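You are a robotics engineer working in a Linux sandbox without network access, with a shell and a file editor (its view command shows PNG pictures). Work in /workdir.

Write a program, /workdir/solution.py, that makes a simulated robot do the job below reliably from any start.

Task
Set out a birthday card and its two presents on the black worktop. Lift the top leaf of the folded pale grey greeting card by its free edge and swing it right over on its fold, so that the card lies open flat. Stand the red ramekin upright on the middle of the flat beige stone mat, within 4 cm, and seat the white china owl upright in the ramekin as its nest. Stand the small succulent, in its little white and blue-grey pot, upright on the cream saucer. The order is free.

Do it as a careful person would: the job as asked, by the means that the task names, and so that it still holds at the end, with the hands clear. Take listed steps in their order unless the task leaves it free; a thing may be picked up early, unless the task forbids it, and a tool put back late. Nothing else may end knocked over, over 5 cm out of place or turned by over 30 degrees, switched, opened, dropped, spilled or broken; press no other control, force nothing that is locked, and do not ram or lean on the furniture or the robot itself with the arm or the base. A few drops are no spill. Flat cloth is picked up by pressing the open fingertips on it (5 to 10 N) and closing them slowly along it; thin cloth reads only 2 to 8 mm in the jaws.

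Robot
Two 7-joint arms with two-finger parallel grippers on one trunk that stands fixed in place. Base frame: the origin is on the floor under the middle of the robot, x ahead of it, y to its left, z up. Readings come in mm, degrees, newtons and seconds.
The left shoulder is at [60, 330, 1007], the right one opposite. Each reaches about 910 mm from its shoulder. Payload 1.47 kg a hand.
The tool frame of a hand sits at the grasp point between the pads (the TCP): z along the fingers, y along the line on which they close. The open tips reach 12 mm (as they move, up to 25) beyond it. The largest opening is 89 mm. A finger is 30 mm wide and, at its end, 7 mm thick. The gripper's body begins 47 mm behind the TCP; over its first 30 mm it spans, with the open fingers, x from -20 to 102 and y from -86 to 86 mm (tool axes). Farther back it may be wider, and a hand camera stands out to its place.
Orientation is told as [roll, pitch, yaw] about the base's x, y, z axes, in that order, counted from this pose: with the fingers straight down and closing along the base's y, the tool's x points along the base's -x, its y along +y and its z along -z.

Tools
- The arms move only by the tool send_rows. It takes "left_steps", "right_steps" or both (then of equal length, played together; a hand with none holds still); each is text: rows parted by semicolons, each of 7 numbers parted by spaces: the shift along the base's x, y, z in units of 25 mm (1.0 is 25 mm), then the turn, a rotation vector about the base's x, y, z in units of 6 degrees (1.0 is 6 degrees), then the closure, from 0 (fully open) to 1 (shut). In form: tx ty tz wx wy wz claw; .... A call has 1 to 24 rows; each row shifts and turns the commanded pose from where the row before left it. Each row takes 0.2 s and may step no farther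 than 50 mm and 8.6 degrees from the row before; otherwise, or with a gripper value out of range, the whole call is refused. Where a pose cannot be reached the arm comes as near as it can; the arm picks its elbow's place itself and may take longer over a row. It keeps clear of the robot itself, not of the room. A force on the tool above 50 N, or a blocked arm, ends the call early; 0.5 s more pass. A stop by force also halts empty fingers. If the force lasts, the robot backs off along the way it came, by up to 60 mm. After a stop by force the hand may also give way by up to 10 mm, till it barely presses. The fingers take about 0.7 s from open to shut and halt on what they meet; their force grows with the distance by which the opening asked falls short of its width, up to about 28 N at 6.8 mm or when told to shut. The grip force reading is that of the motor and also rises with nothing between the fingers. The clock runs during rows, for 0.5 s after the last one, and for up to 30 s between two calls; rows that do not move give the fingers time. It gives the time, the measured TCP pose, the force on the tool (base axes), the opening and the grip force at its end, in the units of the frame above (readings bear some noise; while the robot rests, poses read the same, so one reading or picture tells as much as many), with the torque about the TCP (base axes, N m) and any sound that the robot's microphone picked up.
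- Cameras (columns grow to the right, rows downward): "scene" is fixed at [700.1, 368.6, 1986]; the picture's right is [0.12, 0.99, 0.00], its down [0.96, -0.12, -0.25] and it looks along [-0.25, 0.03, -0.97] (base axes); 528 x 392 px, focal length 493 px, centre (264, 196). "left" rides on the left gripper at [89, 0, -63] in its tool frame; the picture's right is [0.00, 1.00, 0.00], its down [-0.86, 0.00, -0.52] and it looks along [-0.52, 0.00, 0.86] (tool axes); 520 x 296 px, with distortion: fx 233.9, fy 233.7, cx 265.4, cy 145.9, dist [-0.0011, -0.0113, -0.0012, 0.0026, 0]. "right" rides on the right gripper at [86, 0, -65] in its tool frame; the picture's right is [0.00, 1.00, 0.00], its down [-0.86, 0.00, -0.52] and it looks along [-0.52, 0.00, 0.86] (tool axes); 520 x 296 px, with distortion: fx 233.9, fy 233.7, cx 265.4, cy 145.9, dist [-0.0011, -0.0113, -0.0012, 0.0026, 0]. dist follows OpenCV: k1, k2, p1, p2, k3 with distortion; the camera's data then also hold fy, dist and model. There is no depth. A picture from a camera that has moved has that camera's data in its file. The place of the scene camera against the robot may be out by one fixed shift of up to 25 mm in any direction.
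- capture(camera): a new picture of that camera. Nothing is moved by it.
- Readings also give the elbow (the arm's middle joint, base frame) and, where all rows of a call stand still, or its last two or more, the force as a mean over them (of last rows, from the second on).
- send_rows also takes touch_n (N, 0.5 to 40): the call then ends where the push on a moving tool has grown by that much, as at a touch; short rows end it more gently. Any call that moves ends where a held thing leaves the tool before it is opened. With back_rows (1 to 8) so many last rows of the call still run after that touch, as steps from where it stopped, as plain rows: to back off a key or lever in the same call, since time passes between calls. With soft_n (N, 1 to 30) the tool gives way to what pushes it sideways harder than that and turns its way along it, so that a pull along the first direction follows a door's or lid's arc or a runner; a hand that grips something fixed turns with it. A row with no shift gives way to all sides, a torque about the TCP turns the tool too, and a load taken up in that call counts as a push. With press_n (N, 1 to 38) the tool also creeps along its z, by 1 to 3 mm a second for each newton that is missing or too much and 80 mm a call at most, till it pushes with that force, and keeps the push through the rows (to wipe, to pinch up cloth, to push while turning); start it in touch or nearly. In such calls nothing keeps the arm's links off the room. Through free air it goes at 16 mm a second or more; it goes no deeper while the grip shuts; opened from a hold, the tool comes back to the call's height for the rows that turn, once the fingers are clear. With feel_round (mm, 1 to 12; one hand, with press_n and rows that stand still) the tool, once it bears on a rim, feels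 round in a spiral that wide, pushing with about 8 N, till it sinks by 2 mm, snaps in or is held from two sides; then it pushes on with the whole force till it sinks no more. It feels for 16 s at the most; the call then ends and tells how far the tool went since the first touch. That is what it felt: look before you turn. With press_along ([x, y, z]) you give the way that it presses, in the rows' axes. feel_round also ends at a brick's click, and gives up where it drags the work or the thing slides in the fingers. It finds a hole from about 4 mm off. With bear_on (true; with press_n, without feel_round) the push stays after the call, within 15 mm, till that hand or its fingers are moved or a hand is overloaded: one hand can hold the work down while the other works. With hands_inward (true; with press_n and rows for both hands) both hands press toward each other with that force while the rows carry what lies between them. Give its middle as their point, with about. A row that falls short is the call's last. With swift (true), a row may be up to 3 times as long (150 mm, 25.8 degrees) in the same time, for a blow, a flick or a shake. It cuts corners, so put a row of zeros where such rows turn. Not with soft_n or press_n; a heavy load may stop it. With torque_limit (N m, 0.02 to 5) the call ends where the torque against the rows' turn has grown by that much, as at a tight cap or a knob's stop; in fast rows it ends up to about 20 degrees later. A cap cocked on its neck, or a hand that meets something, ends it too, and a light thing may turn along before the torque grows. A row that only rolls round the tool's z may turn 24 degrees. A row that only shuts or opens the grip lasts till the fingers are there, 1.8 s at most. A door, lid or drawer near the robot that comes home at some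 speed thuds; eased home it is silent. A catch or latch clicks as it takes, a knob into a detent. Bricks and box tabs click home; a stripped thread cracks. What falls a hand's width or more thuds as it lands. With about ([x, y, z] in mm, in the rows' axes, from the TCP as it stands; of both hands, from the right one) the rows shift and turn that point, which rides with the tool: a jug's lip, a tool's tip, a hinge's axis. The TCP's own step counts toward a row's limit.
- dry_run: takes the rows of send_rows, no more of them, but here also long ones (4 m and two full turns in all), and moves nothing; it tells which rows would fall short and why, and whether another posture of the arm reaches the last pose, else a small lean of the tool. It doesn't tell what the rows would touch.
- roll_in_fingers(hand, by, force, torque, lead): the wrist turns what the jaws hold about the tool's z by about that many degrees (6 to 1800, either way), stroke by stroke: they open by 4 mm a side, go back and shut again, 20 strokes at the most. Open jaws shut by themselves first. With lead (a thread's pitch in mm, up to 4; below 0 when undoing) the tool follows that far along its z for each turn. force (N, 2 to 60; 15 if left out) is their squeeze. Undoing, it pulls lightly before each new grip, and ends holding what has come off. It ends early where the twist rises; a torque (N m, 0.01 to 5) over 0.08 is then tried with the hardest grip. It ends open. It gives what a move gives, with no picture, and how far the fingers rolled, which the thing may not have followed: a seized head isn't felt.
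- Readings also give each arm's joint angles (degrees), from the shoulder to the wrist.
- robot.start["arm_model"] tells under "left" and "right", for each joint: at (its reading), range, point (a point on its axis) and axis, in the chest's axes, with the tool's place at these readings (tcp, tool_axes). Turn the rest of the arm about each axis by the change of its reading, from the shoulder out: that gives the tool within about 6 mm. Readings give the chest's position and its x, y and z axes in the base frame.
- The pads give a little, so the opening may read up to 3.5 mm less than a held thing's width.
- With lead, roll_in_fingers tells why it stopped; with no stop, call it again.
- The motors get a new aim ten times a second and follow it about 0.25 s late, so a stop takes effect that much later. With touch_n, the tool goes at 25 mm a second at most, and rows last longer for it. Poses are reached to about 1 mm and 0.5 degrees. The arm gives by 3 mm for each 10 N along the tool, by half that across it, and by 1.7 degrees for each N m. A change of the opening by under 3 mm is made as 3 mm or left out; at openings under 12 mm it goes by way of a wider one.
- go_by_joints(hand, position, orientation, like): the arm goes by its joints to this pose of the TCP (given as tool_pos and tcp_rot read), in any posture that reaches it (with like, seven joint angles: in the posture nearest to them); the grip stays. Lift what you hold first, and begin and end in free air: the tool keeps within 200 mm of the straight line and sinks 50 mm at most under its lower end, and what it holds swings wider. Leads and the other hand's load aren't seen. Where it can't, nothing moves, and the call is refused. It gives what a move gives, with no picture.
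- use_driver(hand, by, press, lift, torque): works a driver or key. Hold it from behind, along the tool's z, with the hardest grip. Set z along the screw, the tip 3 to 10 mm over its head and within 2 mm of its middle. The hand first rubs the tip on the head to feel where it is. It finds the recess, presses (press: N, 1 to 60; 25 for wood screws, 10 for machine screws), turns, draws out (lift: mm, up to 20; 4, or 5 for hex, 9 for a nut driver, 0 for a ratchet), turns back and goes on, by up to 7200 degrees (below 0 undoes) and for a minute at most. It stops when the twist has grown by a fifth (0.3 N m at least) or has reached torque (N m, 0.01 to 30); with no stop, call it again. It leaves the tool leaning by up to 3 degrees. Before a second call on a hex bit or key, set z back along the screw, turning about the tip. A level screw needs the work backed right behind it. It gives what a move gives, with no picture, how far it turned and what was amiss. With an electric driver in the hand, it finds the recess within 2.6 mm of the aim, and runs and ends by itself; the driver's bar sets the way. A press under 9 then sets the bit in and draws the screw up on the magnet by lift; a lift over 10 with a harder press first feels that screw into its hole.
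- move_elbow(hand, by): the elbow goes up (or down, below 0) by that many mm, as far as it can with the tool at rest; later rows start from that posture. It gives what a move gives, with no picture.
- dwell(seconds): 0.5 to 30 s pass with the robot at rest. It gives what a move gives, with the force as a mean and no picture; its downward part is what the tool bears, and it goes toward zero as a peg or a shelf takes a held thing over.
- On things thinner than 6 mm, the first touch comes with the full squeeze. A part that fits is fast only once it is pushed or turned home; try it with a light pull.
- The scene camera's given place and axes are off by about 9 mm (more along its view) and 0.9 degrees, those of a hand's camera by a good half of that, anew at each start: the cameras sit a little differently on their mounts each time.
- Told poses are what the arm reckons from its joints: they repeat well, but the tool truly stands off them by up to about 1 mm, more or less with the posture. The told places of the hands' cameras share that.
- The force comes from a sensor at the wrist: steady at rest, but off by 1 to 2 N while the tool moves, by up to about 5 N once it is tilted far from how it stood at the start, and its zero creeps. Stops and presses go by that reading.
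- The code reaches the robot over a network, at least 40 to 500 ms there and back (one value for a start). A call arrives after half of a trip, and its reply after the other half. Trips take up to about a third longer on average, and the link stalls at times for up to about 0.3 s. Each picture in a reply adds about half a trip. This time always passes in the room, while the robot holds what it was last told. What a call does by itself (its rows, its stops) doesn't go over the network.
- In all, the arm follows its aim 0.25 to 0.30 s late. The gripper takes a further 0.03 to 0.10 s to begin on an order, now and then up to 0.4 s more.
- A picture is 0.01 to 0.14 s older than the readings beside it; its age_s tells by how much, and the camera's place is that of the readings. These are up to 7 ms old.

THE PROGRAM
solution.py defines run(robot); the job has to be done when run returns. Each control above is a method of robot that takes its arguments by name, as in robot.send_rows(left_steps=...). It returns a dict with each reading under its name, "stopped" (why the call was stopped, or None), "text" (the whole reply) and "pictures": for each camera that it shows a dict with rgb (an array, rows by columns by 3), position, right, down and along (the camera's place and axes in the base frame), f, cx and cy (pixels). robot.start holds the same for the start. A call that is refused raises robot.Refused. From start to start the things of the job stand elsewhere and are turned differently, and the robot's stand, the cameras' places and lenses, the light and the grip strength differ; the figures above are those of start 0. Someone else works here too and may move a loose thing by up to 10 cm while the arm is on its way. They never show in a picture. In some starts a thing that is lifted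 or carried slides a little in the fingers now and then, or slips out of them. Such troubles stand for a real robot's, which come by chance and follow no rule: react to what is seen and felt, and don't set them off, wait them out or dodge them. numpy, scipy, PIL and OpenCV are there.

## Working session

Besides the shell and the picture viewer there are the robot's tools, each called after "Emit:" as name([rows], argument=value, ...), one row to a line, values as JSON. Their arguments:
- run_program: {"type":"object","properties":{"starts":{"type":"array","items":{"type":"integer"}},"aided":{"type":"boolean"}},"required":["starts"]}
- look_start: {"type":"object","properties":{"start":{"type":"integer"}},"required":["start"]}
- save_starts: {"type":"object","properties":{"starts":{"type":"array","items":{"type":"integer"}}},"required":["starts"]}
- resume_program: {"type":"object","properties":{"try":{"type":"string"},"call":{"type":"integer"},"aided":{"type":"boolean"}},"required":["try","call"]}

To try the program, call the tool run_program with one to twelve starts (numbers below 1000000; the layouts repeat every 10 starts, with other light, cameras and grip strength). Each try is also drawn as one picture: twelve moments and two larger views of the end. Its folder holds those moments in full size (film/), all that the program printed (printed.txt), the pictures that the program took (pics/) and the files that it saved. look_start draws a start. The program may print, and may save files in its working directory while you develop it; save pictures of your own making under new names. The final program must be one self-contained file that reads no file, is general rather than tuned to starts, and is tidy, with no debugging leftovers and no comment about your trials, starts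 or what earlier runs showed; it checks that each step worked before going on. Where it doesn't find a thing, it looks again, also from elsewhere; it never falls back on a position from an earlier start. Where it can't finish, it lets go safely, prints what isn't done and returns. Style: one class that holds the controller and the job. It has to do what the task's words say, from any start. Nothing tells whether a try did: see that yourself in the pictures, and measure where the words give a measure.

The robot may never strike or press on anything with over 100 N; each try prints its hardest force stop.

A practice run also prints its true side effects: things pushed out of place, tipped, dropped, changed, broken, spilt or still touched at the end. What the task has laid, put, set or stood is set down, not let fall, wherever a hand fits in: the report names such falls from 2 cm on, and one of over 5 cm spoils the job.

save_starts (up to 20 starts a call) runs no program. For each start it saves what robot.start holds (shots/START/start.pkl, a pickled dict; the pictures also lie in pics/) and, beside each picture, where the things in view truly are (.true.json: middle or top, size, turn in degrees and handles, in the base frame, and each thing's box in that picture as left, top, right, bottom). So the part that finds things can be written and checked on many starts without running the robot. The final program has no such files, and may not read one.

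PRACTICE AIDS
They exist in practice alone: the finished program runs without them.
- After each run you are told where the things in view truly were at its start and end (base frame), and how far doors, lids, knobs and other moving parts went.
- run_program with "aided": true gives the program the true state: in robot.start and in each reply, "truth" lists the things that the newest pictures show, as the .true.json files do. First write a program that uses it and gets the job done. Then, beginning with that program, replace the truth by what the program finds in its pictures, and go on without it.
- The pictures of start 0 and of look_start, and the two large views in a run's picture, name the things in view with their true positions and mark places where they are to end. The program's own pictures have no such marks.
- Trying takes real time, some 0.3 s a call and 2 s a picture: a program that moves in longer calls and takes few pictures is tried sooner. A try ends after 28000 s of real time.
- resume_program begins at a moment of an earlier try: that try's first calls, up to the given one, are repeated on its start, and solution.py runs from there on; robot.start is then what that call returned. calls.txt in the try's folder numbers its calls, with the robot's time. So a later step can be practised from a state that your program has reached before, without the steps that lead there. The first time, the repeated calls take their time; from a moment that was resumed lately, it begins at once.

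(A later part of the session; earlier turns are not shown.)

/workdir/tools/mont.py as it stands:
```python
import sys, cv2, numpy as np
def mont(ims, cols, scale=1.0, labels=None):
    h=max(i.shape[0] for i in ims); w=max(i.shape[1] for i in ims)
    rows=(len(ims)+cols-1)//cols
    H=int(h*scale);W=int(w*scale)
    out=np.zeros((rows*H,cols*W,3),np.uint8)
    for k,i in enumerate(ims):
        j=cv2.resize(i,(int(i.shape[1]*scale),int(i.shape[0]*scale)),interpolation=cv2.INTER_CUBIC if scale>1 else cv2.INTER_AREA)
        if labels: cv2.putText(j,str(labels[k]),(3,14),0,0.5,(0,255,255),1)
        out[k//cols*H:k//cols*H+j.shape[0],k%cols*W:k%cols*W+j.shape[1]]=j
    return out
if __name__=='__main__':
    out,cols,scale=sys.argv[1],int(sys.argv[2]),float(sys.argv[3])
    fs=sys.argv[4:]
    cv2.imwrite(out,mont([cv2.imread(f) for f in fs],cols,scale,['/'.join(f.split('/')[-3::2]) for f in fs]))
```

View /workdir/view/a.png

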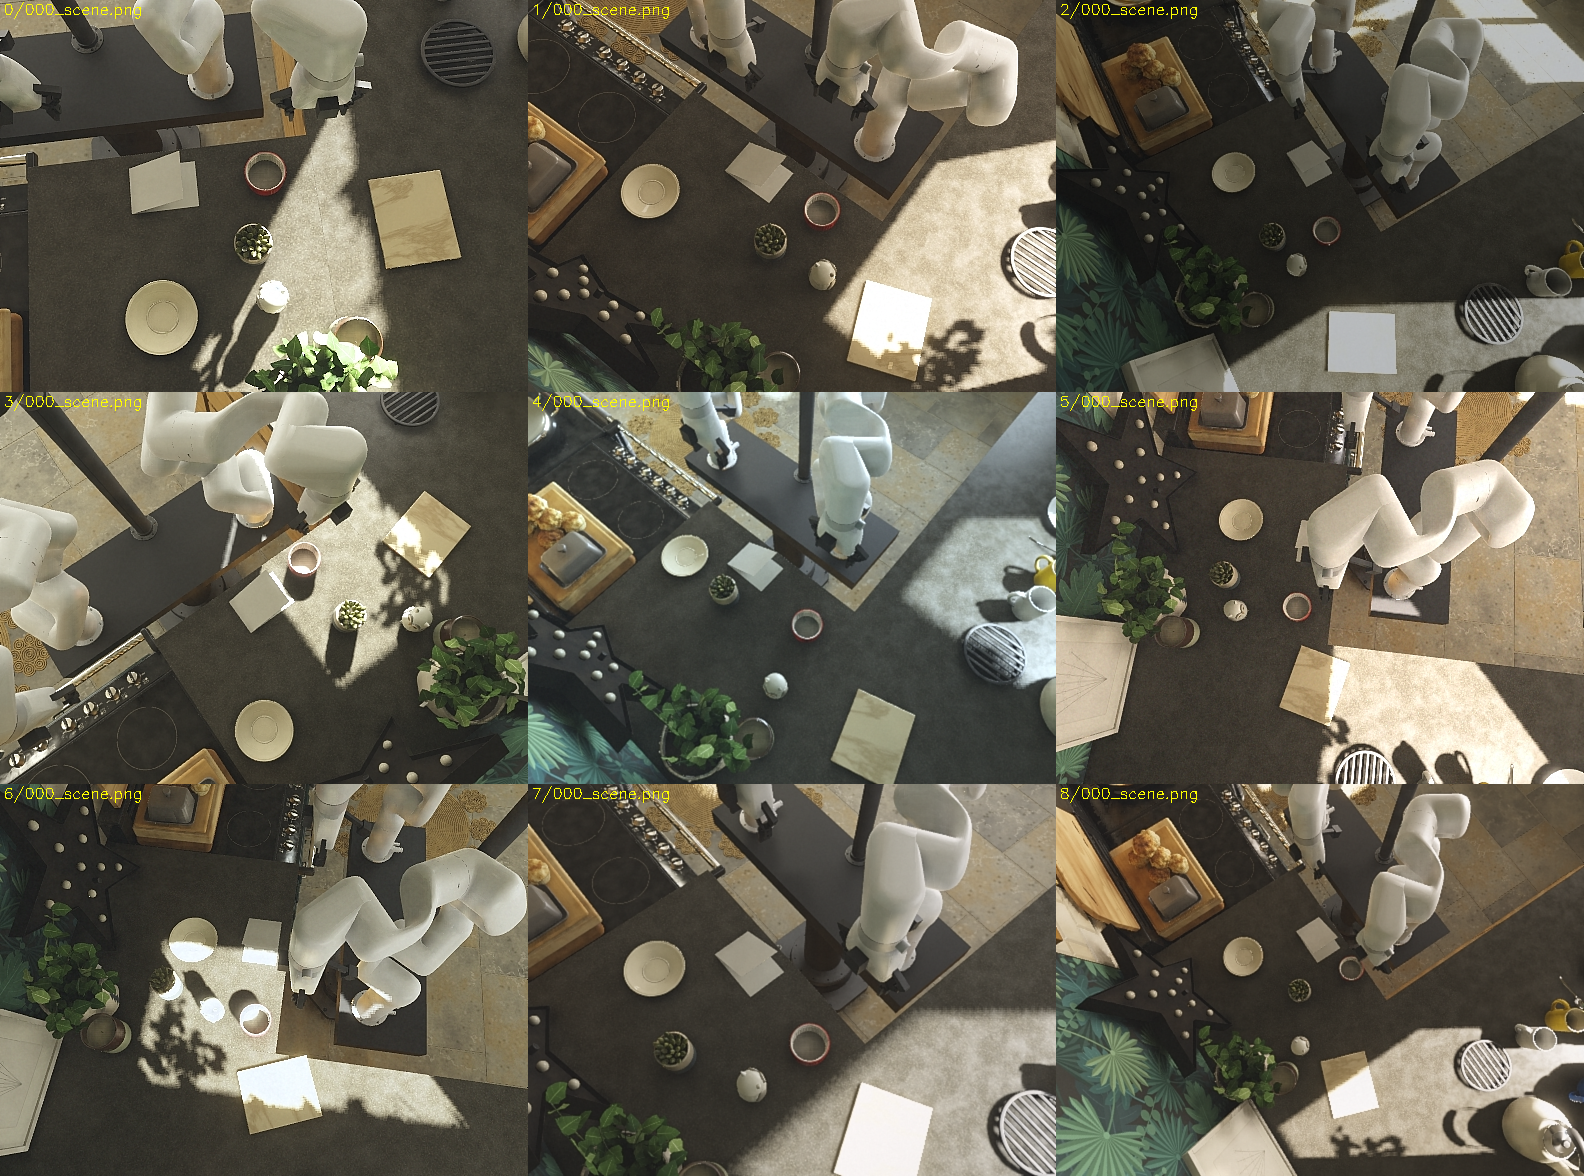

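View /workdir/view/b.png

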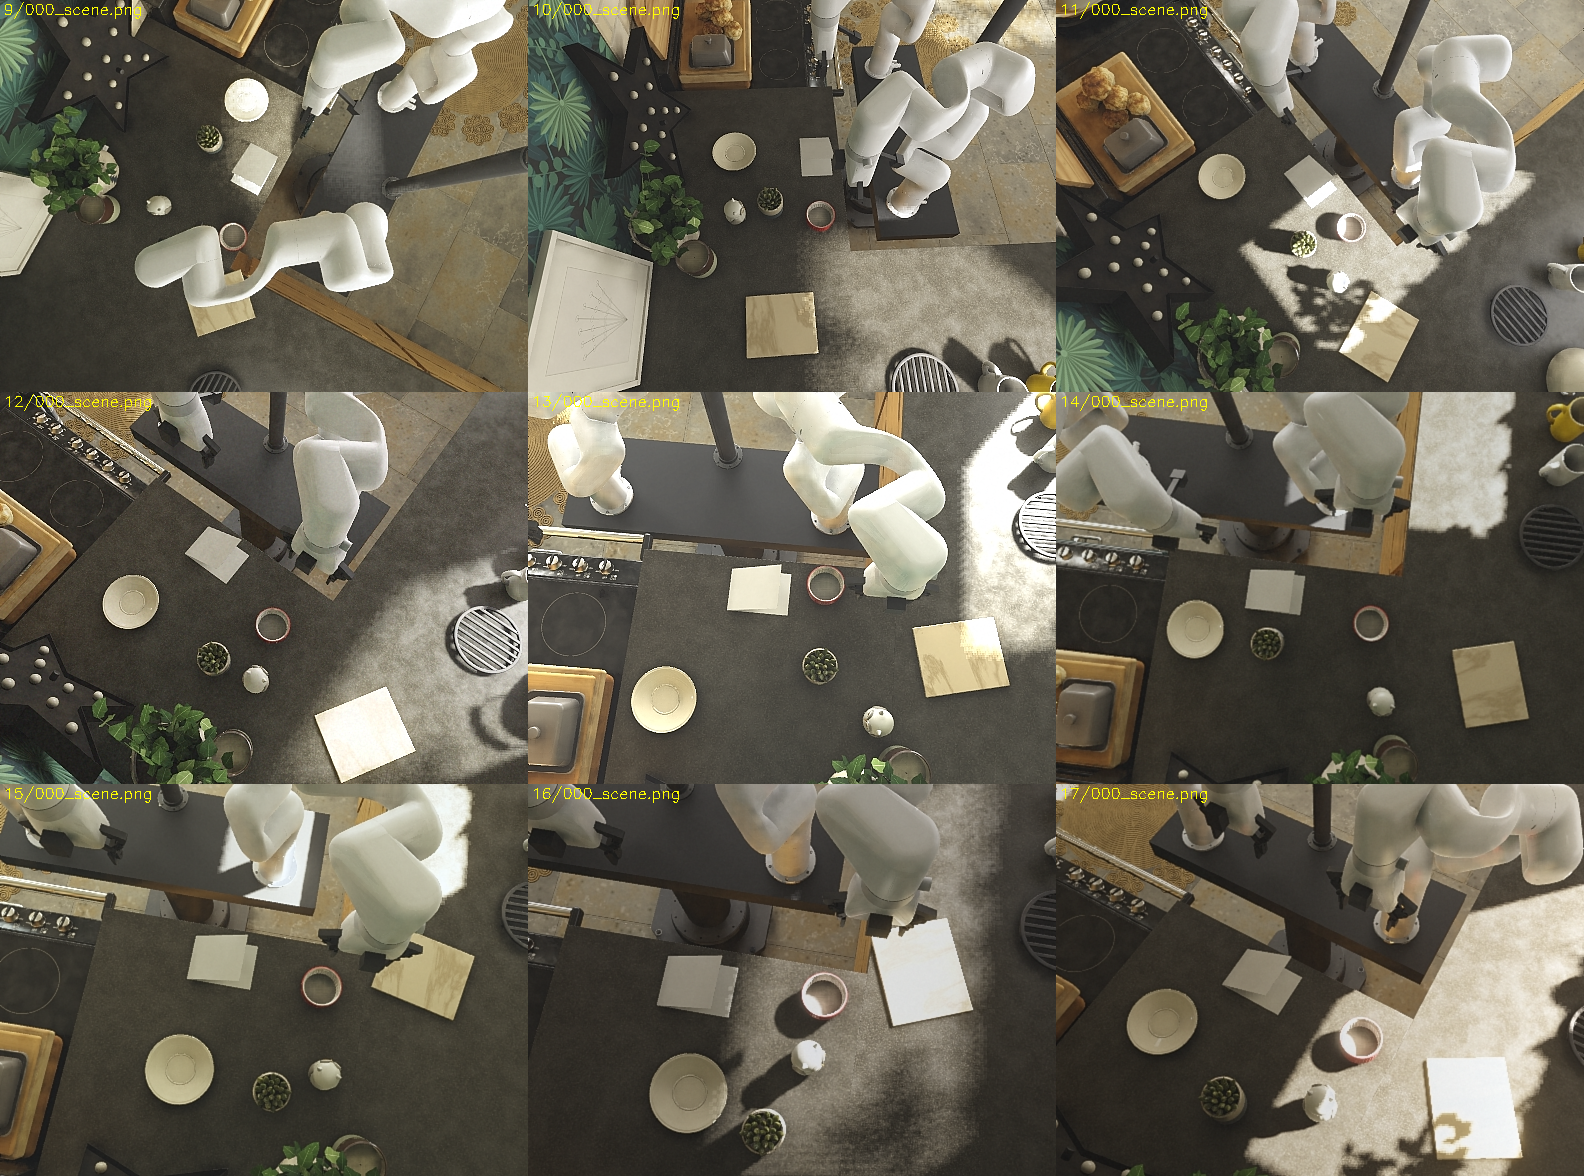

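```bash
cd /workdir; python3 tools/mont.py view/a.png 3 1 shots/{1,2,3,4,5,6}/pics/000_{left,right}.png
python3 tools/mont.py view/b.png 1 3 shots/13/pics/000_left.png
python3 - <<'E'
import json,glob
seen=set()
for s in range(20):
  for c in ('scene','left','right'):
    for t in json.load(open(f'shots/{s}/pics/000_{c}.true.json'))['things']:
        k=(t['name'],s%10,'top' in t)
        if k in seen or t['name'] in ('ramekin','saucer','small succulent','white china owl','greeting card','greeting card back leaf','stone plant mat'): continue
        seen.add(k)
        print(s,c,{k:v for k,v in t.items() if k not in('box','moves','shut_open','corners')})
E
```

```text
0 scene {'name': 'front left hob knob', 'centre': [360.0, -205.0, 862.0], 'handles': [[358.0, -205.0, 865.0]], 'axis': [-0.31, 0.0, 0.95], 'pivot': [363.0, -205.0, 850.0], 'now': 0.0}
0 scene {'name': 'rear left hob knob', 'centre': [360.0, -275.0, 862.0], 'handles': [[358.0, -275.0, 865.0]], 'axis': [-0.31, 0.0, 0.95], 'pivot': [363.0, -275.0, 850.0], 'now': 0.0}
1 scene {'name': 'front left hob knob', 'centre': [360.0, -255.0, 862.0], 'handles': [[358.0, -255.0, 865.0]], 'axis': [-0.31, 0.0, 0.95], 'pivot': [363.0, -255.0, 850.0], 'now': 0.0}
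2 scene {'name': 'front left hob knob', 'centre': [360.0, -255.0, 862.0], 'handles': [[358.0, -255.0, 865.0]], 'axis': [-0.31, 0.0, 0.95], 'pivot': [363.0, -255.0, 850.0], 'now': 0.0}
2 scene {'name': 'left unit top drawer', 'centre': [555.0, 192.0, 764.0], 'handles': [[349.0, 192.0, 842.0]], 'axis': [-1.0, 0.0, 0.0], 'now': 0.0}
2 scene {'name': 'rear left hob knob', 'centre': [360.0, -325.0, 862.0], 'handles': [[358.0, -325.0, 865.0]], 'axis': [-0.31, 0.0, 0.95], 'pivot': [363.0, -325.0, 850.0], 'now': 0.0}
3 scene {'name': 'rear left hob knob', 'centre': [310.0, -325.0, 862.0], 'handles': [[309.0, -325.0, 865.0]], 'axis': [-0.31, 0.0, 0.95], 'pivot': [314.0, -325.0, 850.0], 'now': 0.0}
3 scene {'name': 'rear right hob knob', 'centre': [310.0, -395.0, 862.0], 'handles': [[309.0, -395.0, 865.0]], 'axis': [-0.31, 0.0, 0.95], 'pivot': [314.0, -395.0, 850.0], 'now': 0.0}
3 scene {'name': 'front left hob knob', 'centre': [310.0, -255.0, 862.0], 'handles': [[309.0, -255.0, 865.0]], 'axis': [-0.31, 0.0, 0.95], 'pivot': [314.0, -255.0, 850.0], 'now': 0.0}
3 scene {'name': 'front right hob knob', 'centre': [310.0, -465.0, 862.0], 'handles': [[309.0, -465.0, 865.0]], 'axis': [-0.31, 0.0, 0.95], 'pivot': [314.0, -465.0, 850.0], 'now': 0.0}
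3 scene {'name': 'scone', 'centre': [638.0, -368.0, 985.0], 'top_z': 1009.0}
3 scene {'name': 'top left oven knob', 'centre': [310.0, -555.0, 862.0], 'handles': [[309.0, -555.0, 865.0]], 'axis': [0.31, 0.0, -0.95], 'pivot': [314.0, -555.0, 850.0], 'now': 0.0}
4 scene {'name': 'front left hob knob', 'centre': [360.0, -205.0, 862.0], 'handles': [[358.0, -205.0, 865.0]], 'axis': [-0.31, 0.0, 0.95], 'pivot': [363.0, -205.0, 850.0], 'now': 0.0}
4 scene {'name': 'rear left hob knob', 'centre': [360.0, -275.0, 862.0], 'handles': [[358.0, -275.0, 865.0]], 'axis': [-0.31, 0.0, 0.95], 'pivot': [363.0, -275.0, 850.0], 'now': 0.0}
5 scene {'name': 'front left hob knob', 'centre': [360.0, -155.0, 862.0], 'handles': [[358.0, -155.0, 865.0]], 'axis': [-0.31, 0.0, 0.95], 'pivot': [363.0, -155.0, 850.0], 'now': 0.0}
5 scene {'name': 'rear left hob knob', 'centre': [360.0, -225.0, 862.0], 'handles': [[358.0, -225.0, 865.0]], 'axis': [-0.31, 0.0, 0.95], 'pivot': [363.0, -225.0, 850.0], 'now': 0.0}
6 scene {'name': 'front left hob knob', 'centre': [410.0, -205.0, 862.0], 'handles': [[409.0, -205.0, 865.0]], 'axis': [-0.31, 0.0, 0.95], 'pivot': [413.0, -205.0, 850.0], 'now': 0.0}
6 scene {'name': 'rear left hob knob', 'centre': [410.0, -275.0, 862.0], 'handles': [[409.0, -275.0, 865.0]], 'axis': [-0.31, 0.0, 0.95], 'pivot': [413.0, -275.0, 850.0], 'now': 0.0}
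8 scene {'name': 'front left hob knob', 'centre': [360.0, -205.0, 862.0], 'handles': [[358.0, -205.0, 865.0]], 'axis': [-0.31, 0.0, 0.95], 'pivot': [363.0, -205.0, 850.0], 'now': 0.0}
8 scene {'name': 'rear left hob knob', 'centre': [360.0, -275.0, 862.0], 'handles': [[358.0, -275.0, 865.0]], 'axis': [-0.31, 0.0, 0.95], 'pivot': [363.0, -275.0, 850.0], 'now': 0.0}
9 scene {'name': 'two-tone candle jar', 'centre': [777.0, 561.0, 965.0], 'size': [94.0, 94.0, 110.0], 'yaw': -90.0, 'tilt': 0, 'foot_top_z': [910.0, 1020.0]}
9 scene {'name': 'front left hob knob', 'centre': [360.0, -205.0, 862.0], 'handles': [[358.0, -205.0, 865.0]], 'axis': [-0.31, 0.0, 0.95], 'pivot': [363.0, -205.0, 850.0], 'now': 0.0}
9 scene {'name': 'rear left hob knob', 'centre': [360.0, -275.0, 862.0], 'handles': [[358.0, -275.0, 865.0]], 'axis': [-0.31, 0.0, 0.95], 'pivot': [363.0, -275.0, 850.0], 'now': 0.0}
11 scene {'name': 'rear left hob knob', 'centre': [360.0, -325.0, 862.0], 'handles': [[358.0, -325.0, 865.0]], 'axis': [-0.31, 0.0, 0.95], 'pivot': [363.0, -325.0, 850.0], 'now': 0.0}
13 scene {'name': 'two-tone candle jar', 'centre': [727.0, 511.0, 965.0], 'size': [94.0, 94.0, 110.0], 'yaw': -90.0, 'tilt': 0, 'foot_top_z': [910.0, 1020.0]}
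15 scene {'name': 'two-tone candle jar', 'centre': [777.0, 611.0, 965.0], 'size': [94.0, 94.0, 110.0], 'yaw': -90.0, 'tilt': 0, 'foot_top_z': [910.0, 1020.0]}
```

View /workdir/view/a.png

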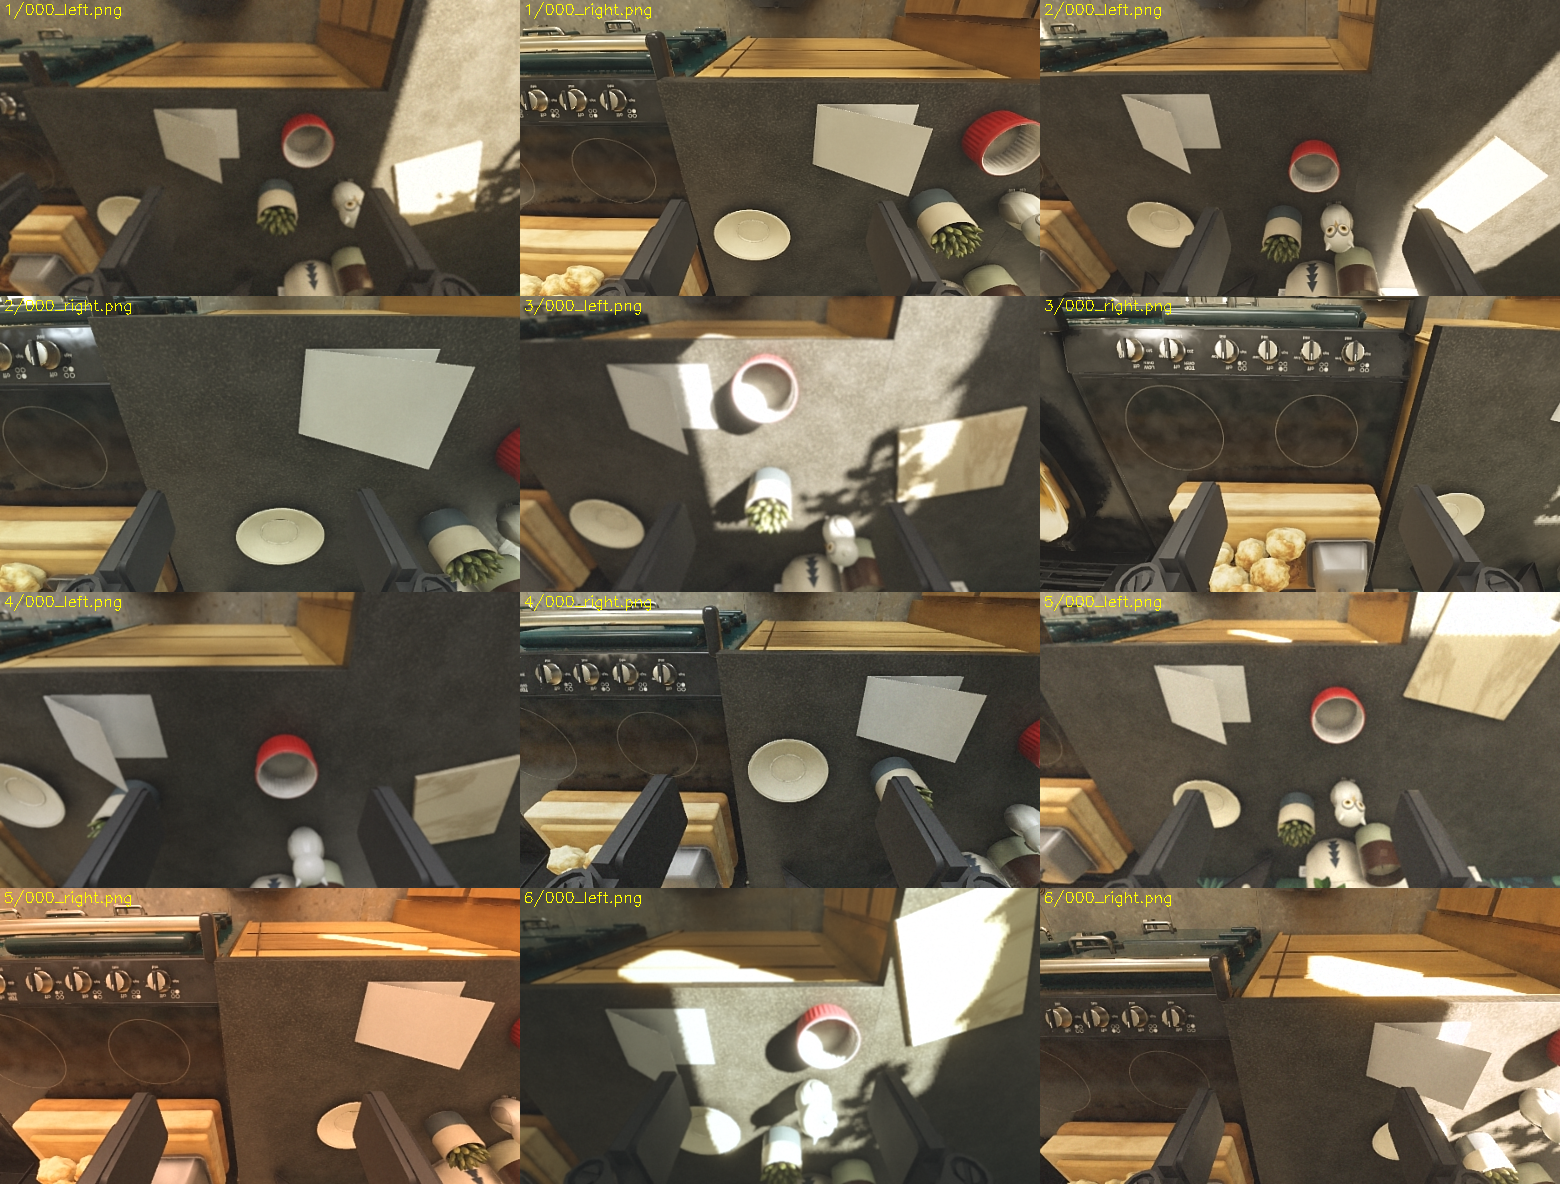

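View /workdir/view/b.png

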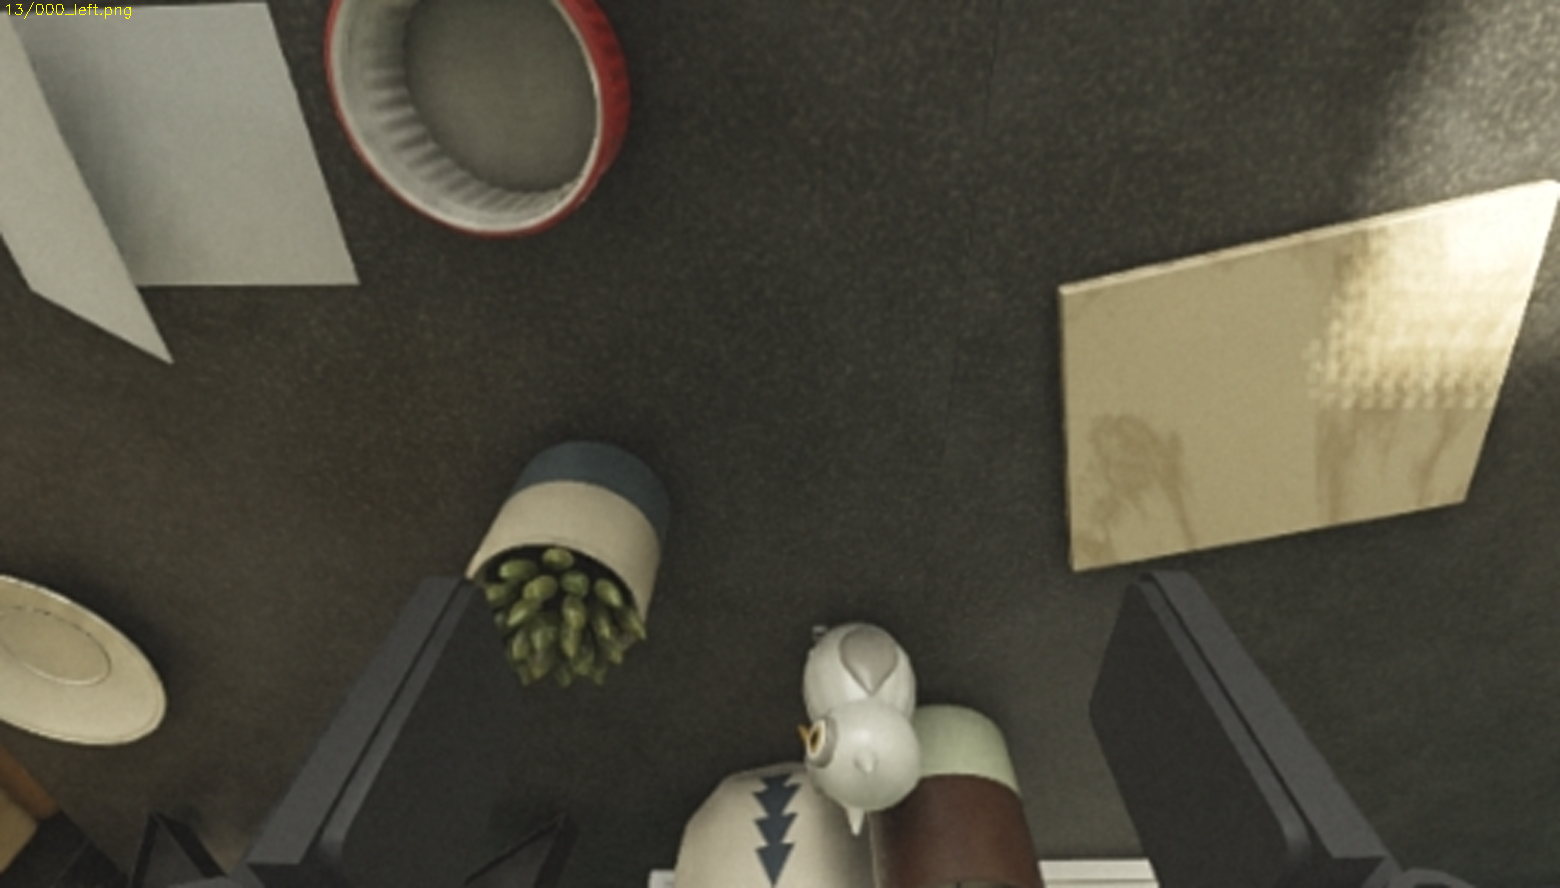

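```bash
cd /workdir; mkdir -p dev; cat > dev/base.py <<'E'
import numpy as np, cv2, pickle, time
from scipy.spatial.transform import Rotation as Rot
R0=np.diag([-1.,1.,-1.])
def rpy2R(r): return Rot.from_euler('xyz',r,degrees=True).as_matrix()@R0
def R2rpy(R): return Rot.from_matrix(R@R0.T).as_euler('xyz',degrees=True)
class B:
    def __init__(s,robot):
        s.r=robot; s.last=robot.start; s.claw={'left':0.,'right':0.}; s.log=[]
        s.truth={}
        s.note(robot.start)
    def note(s,o):
        if 'left_tool_pos' in o: s.last=o
        for t in o.get('truth',[]) or []:
            s.truth[t['name']+(' top' if 'top' in t else '')]=t
        return o
    def pos(s,h): return np.array(s.last[h+'_tool_pos'],float)
    def rot(s,h): return rpy2R(s.last[h+'_tcp_rot'])
    def show(s,tag,h='left'):
        o=s.last
        print(tag,'t',o['t'],o[h+'_tool_pos'],o[h+'_tcp_rot'],'F',o[h+'_force'],'T',o[h+'_torque'],'w',o[h+'_grip_width'],'gf',o[h+'_gripper_force'],'J',o[h+'_joint angles'],'stop',o['stopped'])
    def rows(s,h,rows,**k):
        for i in range(0,len(rows),24):
            txt='; '.join(' '.join('%.4f'%v for v in r) for r in rows[i:i+24])
            o=s.note(s.r.send_rows(**{h+'_steps':txt},**k))
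            if o['stopped']: print('STOP',o['stopped']); break
        return o
    def move(s,h,p,R=None,step=40,turn=8,claw=None,**k):
        if claw is not None: s.claw[h]=claw
        d=np.array(p,float)-s.pos(h)
        w=np.zeros(3) if R is None else Rot.from_matrix(R@s.rot(h).T).as_rotvec(degrees=True)
        n=int(max(1,np.ceil(np.linalg.norm(d)/step),np.ceil(np.linalg.norm(w)/turn)))
        return s.rows(h,[[*(d/n/25),*(w/n/6),s.claw[h]]]*n,**k)
    def grip(s,h,c,n=1):
        s.claw[h]=c
        return s.rows(h,[[0,0,0,0,0,0,c]]*n)
    def snap(s,cam,tag=''):
        o=s.r.capture(camera=cam); s.note(o)
        s.log.append(dict(tag=tag,cam=cam,pic=o['pictures'][cam],truth=o.get('truth'),state={k:v for k,v in s.last.items() if k not in('pictures','truth','text','arm_model')}))
        return o
    def save(s): pickle.dump(s.log,open('log.pkl','wb'))
E
cat > dev/e1.py <<'E'
def run(robot):
    b=B(robot)
    print(robot.start.keys()); print([m for m in dir(robot) if not m.startswith('_')])
    T=b.truth
    print(T.keys())
    o=b.move('left',[450,450,1200]); print(o['text']); print(o.keys(), list(o.get('pictures',{})))
    o=b.snap('left'); print(o['text']); print(o.keys())
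    for name,h in (('white china owl',1050),('small succulent',1050),('ramekin',1030)):
        c=np.array(T[name]['centre'])
        for yaw in (0,45,-45,-90):
            R=rpy2R([0,0,yaw])
            b.move('left',[c[0],c[1],h+20],R); b.show(name)
            b.snap('left',name)
        b.move('left',[c[0],c[1],h+20],rpy2R([0,0,0]))
        b.move('left',[c[0]-60,c[1],h],rpy2R([0,0,0])); b.show(name); b.snap('left',name)
    b.move('left',[450,450,1150],rpy2R([0,0,0]))
    for c in (0.2,0.5,0.8,0.9,1.0):
        b.grip('left',c); b.show('grip %s'%c); b.snap('left','grip')
    b.grip('left',0)
    b.snap('scene')
    b.save()
E
cat dev/base.py dev/e1.py > solution.py
```

```text
(no output)
```

Emit:
run_program(starts=[14], aided=true)

```text
start 14: the program ran to its end; ended at 56 s after 48 calls; force stops 0; side effects: none; picture: runs/002_start14/film.png
truly, at the start (base frame, mm): greeting card back leaf middle [400.0, 195.0, 951.0], turned to 31.9 degrees (shut 0.0, open 180.0); ramekin middle [454.0, 468.0, 933.0], turned 129.0 degrees; stone plant mat middle [570.0, 798.0, 914.0], turned 15.0 degrees; white china owl middle [644.0, 514.0, 958.0], turned 93.0 degrees; ramekin top [454.0, 468.0, 918.0], turned 129.0 degrees; small succulent middle [537.0, 212.0, 956.0], turned -53.0 degrees; saucer top [525.0, 13.0, 916.0], turned -11.0 degrees; greeting card middle [400.0, 207.0, 910.0], turned 0.0 degrees; saucer middle [525.0, 13.0, 920.0], turned -11.0 degrees; front left hob knob middle [360.0, -205.0, 862.0], turned to 0.0 degrees (shut 0.0, open -270.0); rear left hob knob middle [360.0, -275.0, 862.0], turned to 0.0 degrees (shut 0.0, open -270.0)
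truly, at the end (base frame, mm): greeting card back leaf middle [400.0, 195.0, 951.0], turned to 31.9 degrees (shut 0.0, open 180.0); ramekin middle [454.0, 468.0, 933.0], turned 129.0 degrees; stone plant mat middle [570.0, 798.0, 914.0], turned 15.0 degrees; white china owl middle [644.0, 514.0, 958.0], turned 93.0 degrees; ramekin top [454.0, 468.0, 918.0], turned 129.0 degrees; small succulent middle [537.0, 212.0, 956.0], turned -53.0 degrees; saucer top [525.0, 13.0, 916.0], turned -11.0 degrees; greeting card middle [400.0, 207.0, 910.0], turned 0.0 degrees; saucer middle [525.0, 13.0, 920.0], turned -11.0 degrees; front left hob knob middle [360.0, -205.0, 862.0], turned to 0.0 degrees (shut 0.0, open -270.0); two-tone candle jar middle [777.0, 561.0, 965.0], turned -90.0 degrees; rear left hob knob middle [360.0, -275.0, 862.0], turned to 0.0 degrees (shut 0.0, open -270.0); ivy in a canvas pot middle [846.0, 460.0, 1076.0], turned -90.0 degrees
truly, parts that move: greeting card back leaf turns from 0 (shut) to 180 (open) degrees: 31.9 at the start, 31.9 to 31.9 on the way, 31.9 at the end; front left hob knob turns from 0 (shut) to -270 (open) degrees: 0 at the start, 0 to 0 on the way, 0 at the end; rear left hob knob turns from 0 (shut) to -270 (open) degrees: 0 at the start, 0 to 0 on the way, 0 at the end; left unit top drawer slides from 0 (shut) to 420 (open) mm: 0 at the start, 0 to 0 on the way, 0 at the end
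0] F [0.0, 0.0, 0.0] T [0.01, 0.0, 0.0] w 88.8 gf 0.0 J [82.7, 48.9, -105.2, 93.2, 47.1, 99.3, 160.1] stop None
small succulent t 22.6 [537.6, 211.8, 1070.2] [-0.3, -0.1, 15.6] F [0.1, -0.1, 0.0] T [0.03, 0.01, 0.0] w 88.8 gf 0.0 J [82.9, 48.8, -105.4, 93.6, 47.5, 99.1, 175.5] stop None
small succulent t 25.1 [536.3, 211.5, 1070.0] [0.0, 0.2, -45.1] F [0.2, 0.1, 0.3] T [-0.01, 0.03, -0.01] w 88.8 gf 0.1 J [87.2, 36.8, -98.8, 94.9, 36.1, 91.4, 122.2] stop None
small succulent t 27.2 [537.4, 212.0, 1070.3] [-0.1, -0.3, -89.9] F [-0.3, 0.0, 0.0] T [0.0, -0.02, 0.0] w 88.8 gf 0.1 J [89.0, 27.0, -93.3, 95.7, 27.3, 86.6, 83.6] stop None
small succulent t 31.6 [476.9, 211.5, 1049.9] [0.1, -0.1, -0.1] F [0.0, 0.1, -0.1] T [0.0, 0.0, 0.0] w 88.8 gf 0.1 J [99.5, 50.2, -114.5, 109.4, 44.5, 95.0, 158.9] stop None
ramekin t 33.9 [453.7, 467.7, 1050.0] [0.0, 0.2, -0.3] F [0.0, -0.5, 0.2] T [0.06, -0.01, 0.0] w 88.8 gf 0.1 J [79.5, 35.7, -117.7, 114.0, 31.1, 85.4, 133.4] stop None
ramekin t 36.0 [454.3, 468.7, 1049.7] [0.3, 0.0, 45.5] F [-0.2, -0.2, 0.2] T [0.03, -0.03, 0.0] w 88.8 gf 0.1 J [68.9, 48.6, -116.8, 112.5, 41.8, 93.4, 170.1] stop None
ramekin t 39.3 [455.2, 467.1, 1050.1] [-0.6, -0.1, -45.2] F [0.0, -0.2, 0.1] T [0.02, -0.01, 0.01] w 88.8 gf 0.1 J [84.9, 29.6, -119.2, 114.1, 25.9, 82.8, 93.2] stop None
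ramekin t 41.4 [453.2, 467.7, 1049.4] [0.3, 0.0, -90.3] F [-0.4, -0.1, 0.2] T [0.03, -0.06, 0.0] w 88.8 gf 0.0 J [96.1, 23.7, -126.1, 115.8, 19.5, 79.0, 53.5] stop None
ramekin t 45.9 [393.8, 468.7, 1029.3] [-0.3, -0.3, -0.2] F [-0.1, 0.0, -0.3] T [0.01, 0.01, 0.01] w 88.8 gf 0.0 J [85.1, 45.6, -127.8, 126.6, 34.9, 86.3, 124.3] stop None
grip 0.2 t 48.7 [449.9, 450.0, 1151.3] [0.1, 0.3, 0.3] F [-0.1, 0.1, 0.0] T [-0.01, -0.01, 0.0] w 70.8 gf 0.1 J [76.1, 34.8, -121.4, 96.6, 29.5, 101.7, 136.3] stop None
grip 0.5 t 50.2 [449.9, 450.0, 1151.3] [0.1, 0.3, 0.3] F [-0.2, 0.1, 0.0] T [-0.01, -0.03, 0.0] w 43.9 gf 0.1 J [76.1, 34.8, -121.4, 96.6, 29.5, 101.7, 136.3] stop None
grip 0.8 t 51.5 [449.9, 450.0, 1151.3] [0.1, 0.3, 0.3] F [-0.1, 0.0, 0.0] T [0.01, -0.02, 0.0] w 17.9 gf 0.1 J [76.1, 34.8, -121.4, 96.6, 29.5, 101.7, 136.3] stop None
grip 0.9 t 52.8 [449.9, 450.0, 1151.3] [0.1, 0.3, 0.3] F [0.0, 0.0, 0.0] T [0.0, -0.01, 0.0] w 8.1 gf 0.0 J [76.1, 34.8, -121.4, 96.6, 29.5, 101.7, 136.3] stop None
grip 1.0 t 54.3 [449.9, 450.0, 1151.3] [0.1, 0.3, 0.3] F [-0.2, 0.0, -0.1] T [0.0, -0.03, 0.0] w 0.0 gf 21.5 J [76.1, 34.8, -121.4, 96.6, 29.5, 101.7, 136.3] stop None
```

```bash
cd /workdir; ls -R runs/002_start14 | head -80; head -c 6000 runs/002_start14/printed.txt; cat runs/002_start14/calls.txt | head -20
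```

```text
runs/002_start14:
calls.txt
film
film.png
log.pkl
pics
printed.txt
solution.py

runs/002_start14/film:
00_0s.png
01_5s.png
02_11s.png
03_17s.png
04_23s.png
05_31s.png
06_36s.png
07_41s.png
08_48s.png
09_53s.png
10_56s.png
11_56s.png

runs/002_start14/pics:
000_left.json
000_left.png
000_right.json
000_right.png
000_scene.json
000_scene.png
002_left.json
002_left.png
005_left.json
005_left.png
007_left.json
007_left.png
010_left.json
010_left.png
012_left.json
012_left.png
016_left.json
016_left.png
018_left.json
018_left.png
021_left.json
021_left.png
023_left.json
023_left.png
025_left.json
025_left.png
029_left.json
029_left.png
031_left.json
031_left.png
034_left.json
034_left.png
036_left.json
036_left.png
039_left.json
039_left.png
042_left.json
042_left.png
046_left.json
046_left.png
048_left.json
048_left.png
050_left.json
050_left.png
053_left.json
053_left.png
055_left.json
055_left.png
057_scene.json
057_scene.png
dict_keys(['stopped', 'text', 't', 'left_tool_pos', 'left_tcp_rot', 'left_force', 'left_torque', 'left_grip_width', 'left_gripper_force', 'left_joint angles', 'left_elbow', 'right_tool_pos', 'right_tcp_rot', 'right_force', 'right_torque', 'right_grip_width', 'right_gripper_force', 'right_joint angles', 'right_elbow', 'chest position', 'chest axes', 'truth', 'pictures', 'arm_model'])
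['Refused', 'start']
dict_keys(['greeting card back leaf', 'ramekin', 'stone plant mat', 'white china owl', 'ramekin top', 'small succulent', 'saucer top', 'greeting card', 'saucer', 'front left hob knob', 'rear left hob knob'])
t: 2.7
left_tool_pos: [449.0, 450.3, 1200.8]
left_tcp_rot: [0.2, -0.1, 0.0]
left_force: [0.1, 0.0, 0.0]
left_torque: [0.01, 0.0, 0.0]
left_grip_width: 88.8
left_gripper_force: 0.0
left_joint angles: [-52.3, -9.8, 30.0, 87.0, 4.9, 101.3, 158.3]
left_elbow: [78.2, 310.1, 1302.8]
right_tool_pos: [319.2, 27.8, 1152.4]
right_tcp_rot: [0.0, 0.0, 0.0]
right_force: [0.0, -0.2, -0.1]
right_torque: [0.04, 0.01, 0.0]
right_grip_width: 88.8
right_gripper_force: 0.1
right_joint angles: [48.8, -4.8, 4.9, 91.7, 0.4, 93.0, -126.3]
right_elbow: [74.9, -305.9, 1302.9]
left joints allow a turn about the tool's z of: [330.0, -20.0]
chest position: [0.1, -0.1, 1006.9]
chest axes: [[1.0, 0.0, 0.0], [0.0, 1.0, 0.0], [0.0, 0.0, 1.0]]
dict_keys(['stopped', 'text', 't', 'left_tool_pos', 'left_tcp_rot', 'left_force', 'left_torque', 'left_grip_width', 'left_gripper_force', 'left_joint angles', 'left_elbow', 'right_tool_pos', 'right_tcp_rot', 'right_force', 'right_torque', 'right_grip_width', 'right_gripper_force', 'right_joint angles', 'right_elbow', "left joints allow a turn about the tool's z of", 'chest position', 'chest axes', 'truth', 'pictures']) []
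taken
dict_keys(['stopped', 'text', 'taken', 'truth', 'pictures'])
white china owl t 5.1 [644.2, 513.5, 1069.4] [0.0, 0.0, -0.1] F [0.0, -0.2, -0.4] T [0.02, -0.02, 0.0] w 88.8 gf 0.0 J [-35.0, 33.5, 30.6, 57.5, -16.4, 92.6, 170.3] stop None
white china owl t 7.5 [645.5, 513.4, 1070.2] [0.1, -0.1, 39.5] F [0.1, -0.4, 0.3] T [0.05, 0.0, 0.0] w 88.8 gf 0.1 J [14.7, 66.1, -108.9, 52.2, 80.9, 118.7, 175.6] stop None
white china owl t 11.4 [644.3, 515.9, 1069.2] [-0.2, 0.1, -45.1] F [-0.1, 0.0, 0.0] T [0.0, -0.02, 0.0] w 88.8 gf 0.2 J [14.9, 64.0, -104.5, 52.0, 76.6, 116.8, 91.3] stop None
white china owl t 13.6 [643.7, 514.0, 1070.2] [-0.1, 0.0, -90.0] F [0.0, 0.0, 0.2] T [0.0, 0.0, 0.0] w 88.8 gf 0.1 J [15.6, 64.0, -104.8, 52.7, 76.4, 116.6, 46.2] stop None
white china owl t 18.1 [583.7, 514.2, 1050.1] [0.1, 0.0, -0.1] F [-0.1, -0.2, 0.0] T [0.02, -0.01, 0.0] w 88.8 gf 0.1 J [28.8, 71.1, -114.8, 78.0, 74.6, 117.0, 122.6] stop None
small succulent t 21.1 [537.6, 212.0, 1069.9] [0.2, 0.1, 0.0] F [0.0, 0.0, 0.0] T [0.01, 0.0, 0.0] w 88.8 gf 0.0 J [82.7, 48.9, -105.2, 93.2, 47.1, 99.3, 160.1] stop None
small succulent t 22.6 [537.6, 211.8, 1070.2] [-0.3, -0.1, 15.6] F [0.1, -0.1, 0.0] T [0.03, 0.01, 0.0] w 88.8 gf 0.0 J [82.9, 48.8, -105.4, 93.6, 47.5, 99.1, 175.5] stop None
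small succulent t 25.1 [536.3, 211.5, 1070.0] [0.0, 0.2, -45.1] F [0.2, 0.1, 0.3] T [-0.01, 0.03, -0.01] w 88.8 gf 0.1 J [87.2, 36.8, -98.8, 94.9, 36.1, 91.4, 122.2] stop None
small succulent t 27.2 [537.4, 212.0, 1070.3] [-0.1, -0.3, -89.9] F [-0.3, 0.0, 0.0] T [0.0, -0.02, 0.0] w 88.8 gf 0.1 J [89.0, 27.0, -93.3, 95.7, 27.3, 86.6, 83.6] stop None
small succulent t 31.6 [476.9, 211.5, 1049.9] [0.1, -0.1, -0.1] F [0.0, 0.1, -0.1] T [0.0, 0.0, 0.0] w 88.8 gf 0.1 J [99.5, 50.2, -114.5, 109.4, 44.5, 95.0, 158.9] stop None
ramekin t 33.9 [453.7, 467.7, 1050.0] [0.0, 0.2, -0.3] F [0.0, -0.5, 0.2] T [0.06, -0.01, 0.0] w 88.8 gf 0.1 J [79.5, 35.7, -117.7, 114.0, 31.1, 85.4, 133.4] stop None
ramekin t 36.0 [454.3, 468.7, 1049.7] [0.3, 0.0, 45.5] F [-0.2, -0.2, 0.2] T [0.03, -0.03, 0.0] w 88.8 gf 0.1 J [68.9, 48.6, -116.8, 112.5, 41.8, 93.4, 170.1] stop None
ramekin t 39.3 [455.2, 467.1, 1050.1] [-0.6, -0.1, -45.2] F [0.0, -0.2, 0.1] T [0.02, -0.01, 0.01] w 88.8 gf 0.1 J [84.9, 29.6, -119.2, 114.1, 25.9, 82.8, 93.2] stop None
ramekin t 41.4 [453.2, 467.7, 1049.4] [0.3, 0.0, -90.3] F [-0.4, -0.1, 0.2] T [0.03, -0.06, 0.0] w 88.8 gf 0.0 J [96.1, 23.7, -126.1, 115.8, 19.5, 79.0, 53.5] stop None
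ramekin t 45.9 [393.8, 468.7, 1029.3] [-0.3, -0.3, -0.2] F [-0.1, 0.0, -0.3] T [0.01, 0.01, 0.01] w 88.8 gf 0.0 J [85.1, 45.6, -127.8, 126.6, 34.9, 86.3, 124.3] stop None
grip 0.2 t 48.7 [449.9, 450.0, 1151.3] [0.1, 0.3, 0.3] F [-0.1, 0.1, 0.0] T [-0.01, -0.01, 0.0] w 70.8 gf 0.1 J [76.1, 34.8, -121.4, 96.6, 29.5, 101.7, 136.3] stop None
grip 0.5 t 50.2 [449.9, 450.0, 1151.3] [0.1, 0.3, 0.3] F [-0.2, 0.1, 0.0] T [-0.01, -0.03, 0.0] w 43.9 gf 0.1 J [76.1, 34.8, -121.4, 96.6, 29.5, 101.7, 136.3] stop None
grip 0.8 t 51.5 [449.9, 450.0, 1151.3] [0.1, 0.3, 0.3] F [-0.1, 0.0, 0.0] T [0.01, -0.02, 0.0] w 17.9 gf 0.1 J [76.1, 34.8, -121.4, 96.6, 29.5, 101.7, 136.3] stop None
grip 0.9 t 52.8 [449.9, 450.0, 1151.3] [0.1, 0.3, 0.3] F [0.0, 0.0, 0.0] T [0.0, -0.01, 0.0] w 8.1 gf 0.0 J [76.1, 34.8, -121.4, 96.6, 29.5, 101.7, 136.3] stop None
grip 1.0 t 54.3 [449.9, 450.0, 1151.3] [0.1, 0.3, 0.3] F [-0.2, 0.0, -0.1] T [0.0, -0.03, 0.0] w 0.0 gf 21.5 J [76.1, 34.8, -121.4, 96.6, 29.5, 101.7, 136.3] stop None
1 2.7 s send_rows
2 2.8 s capture
3 5.1 s send_rows
4 5.3 s capture
5 7.5 s send_rows
6 7.7 s capture
7 11.4 s send_rows
8 11.6 s capture
9 13.6 s send_rows
10 13.8 s capture
11 16.9 s send_rows
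12 18.1 s send_rows
13 18.2 s capture
14 21.1 s send_rows
15 21.2 s capture
16 22.6 s send_rows
17 22.7 s capture
18 25.1 s send_rows
19 25.3 s capture
20 27.2 s send_rows
```

View /workdir/runs/002_start14/film.png

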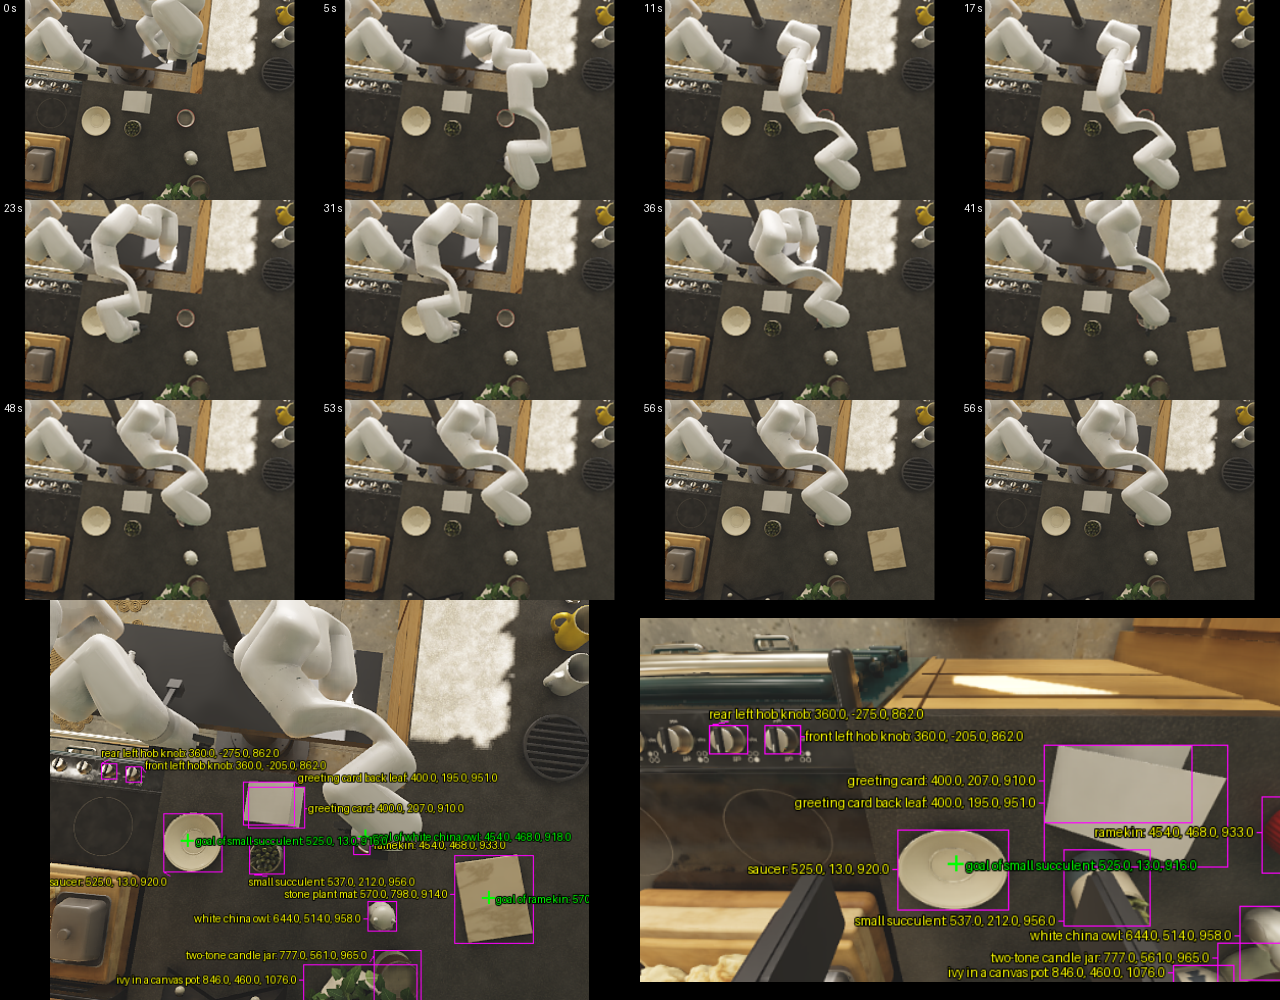

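```bash
cd /workdir; python3 tools/mont.py view/a.png 3 1 runs/002_start14/pics/0{05,07,10,12,16,18,21,23,25,29,31,34,36,39,42,46,50,55}_left.png
```

```text
(no output)
```

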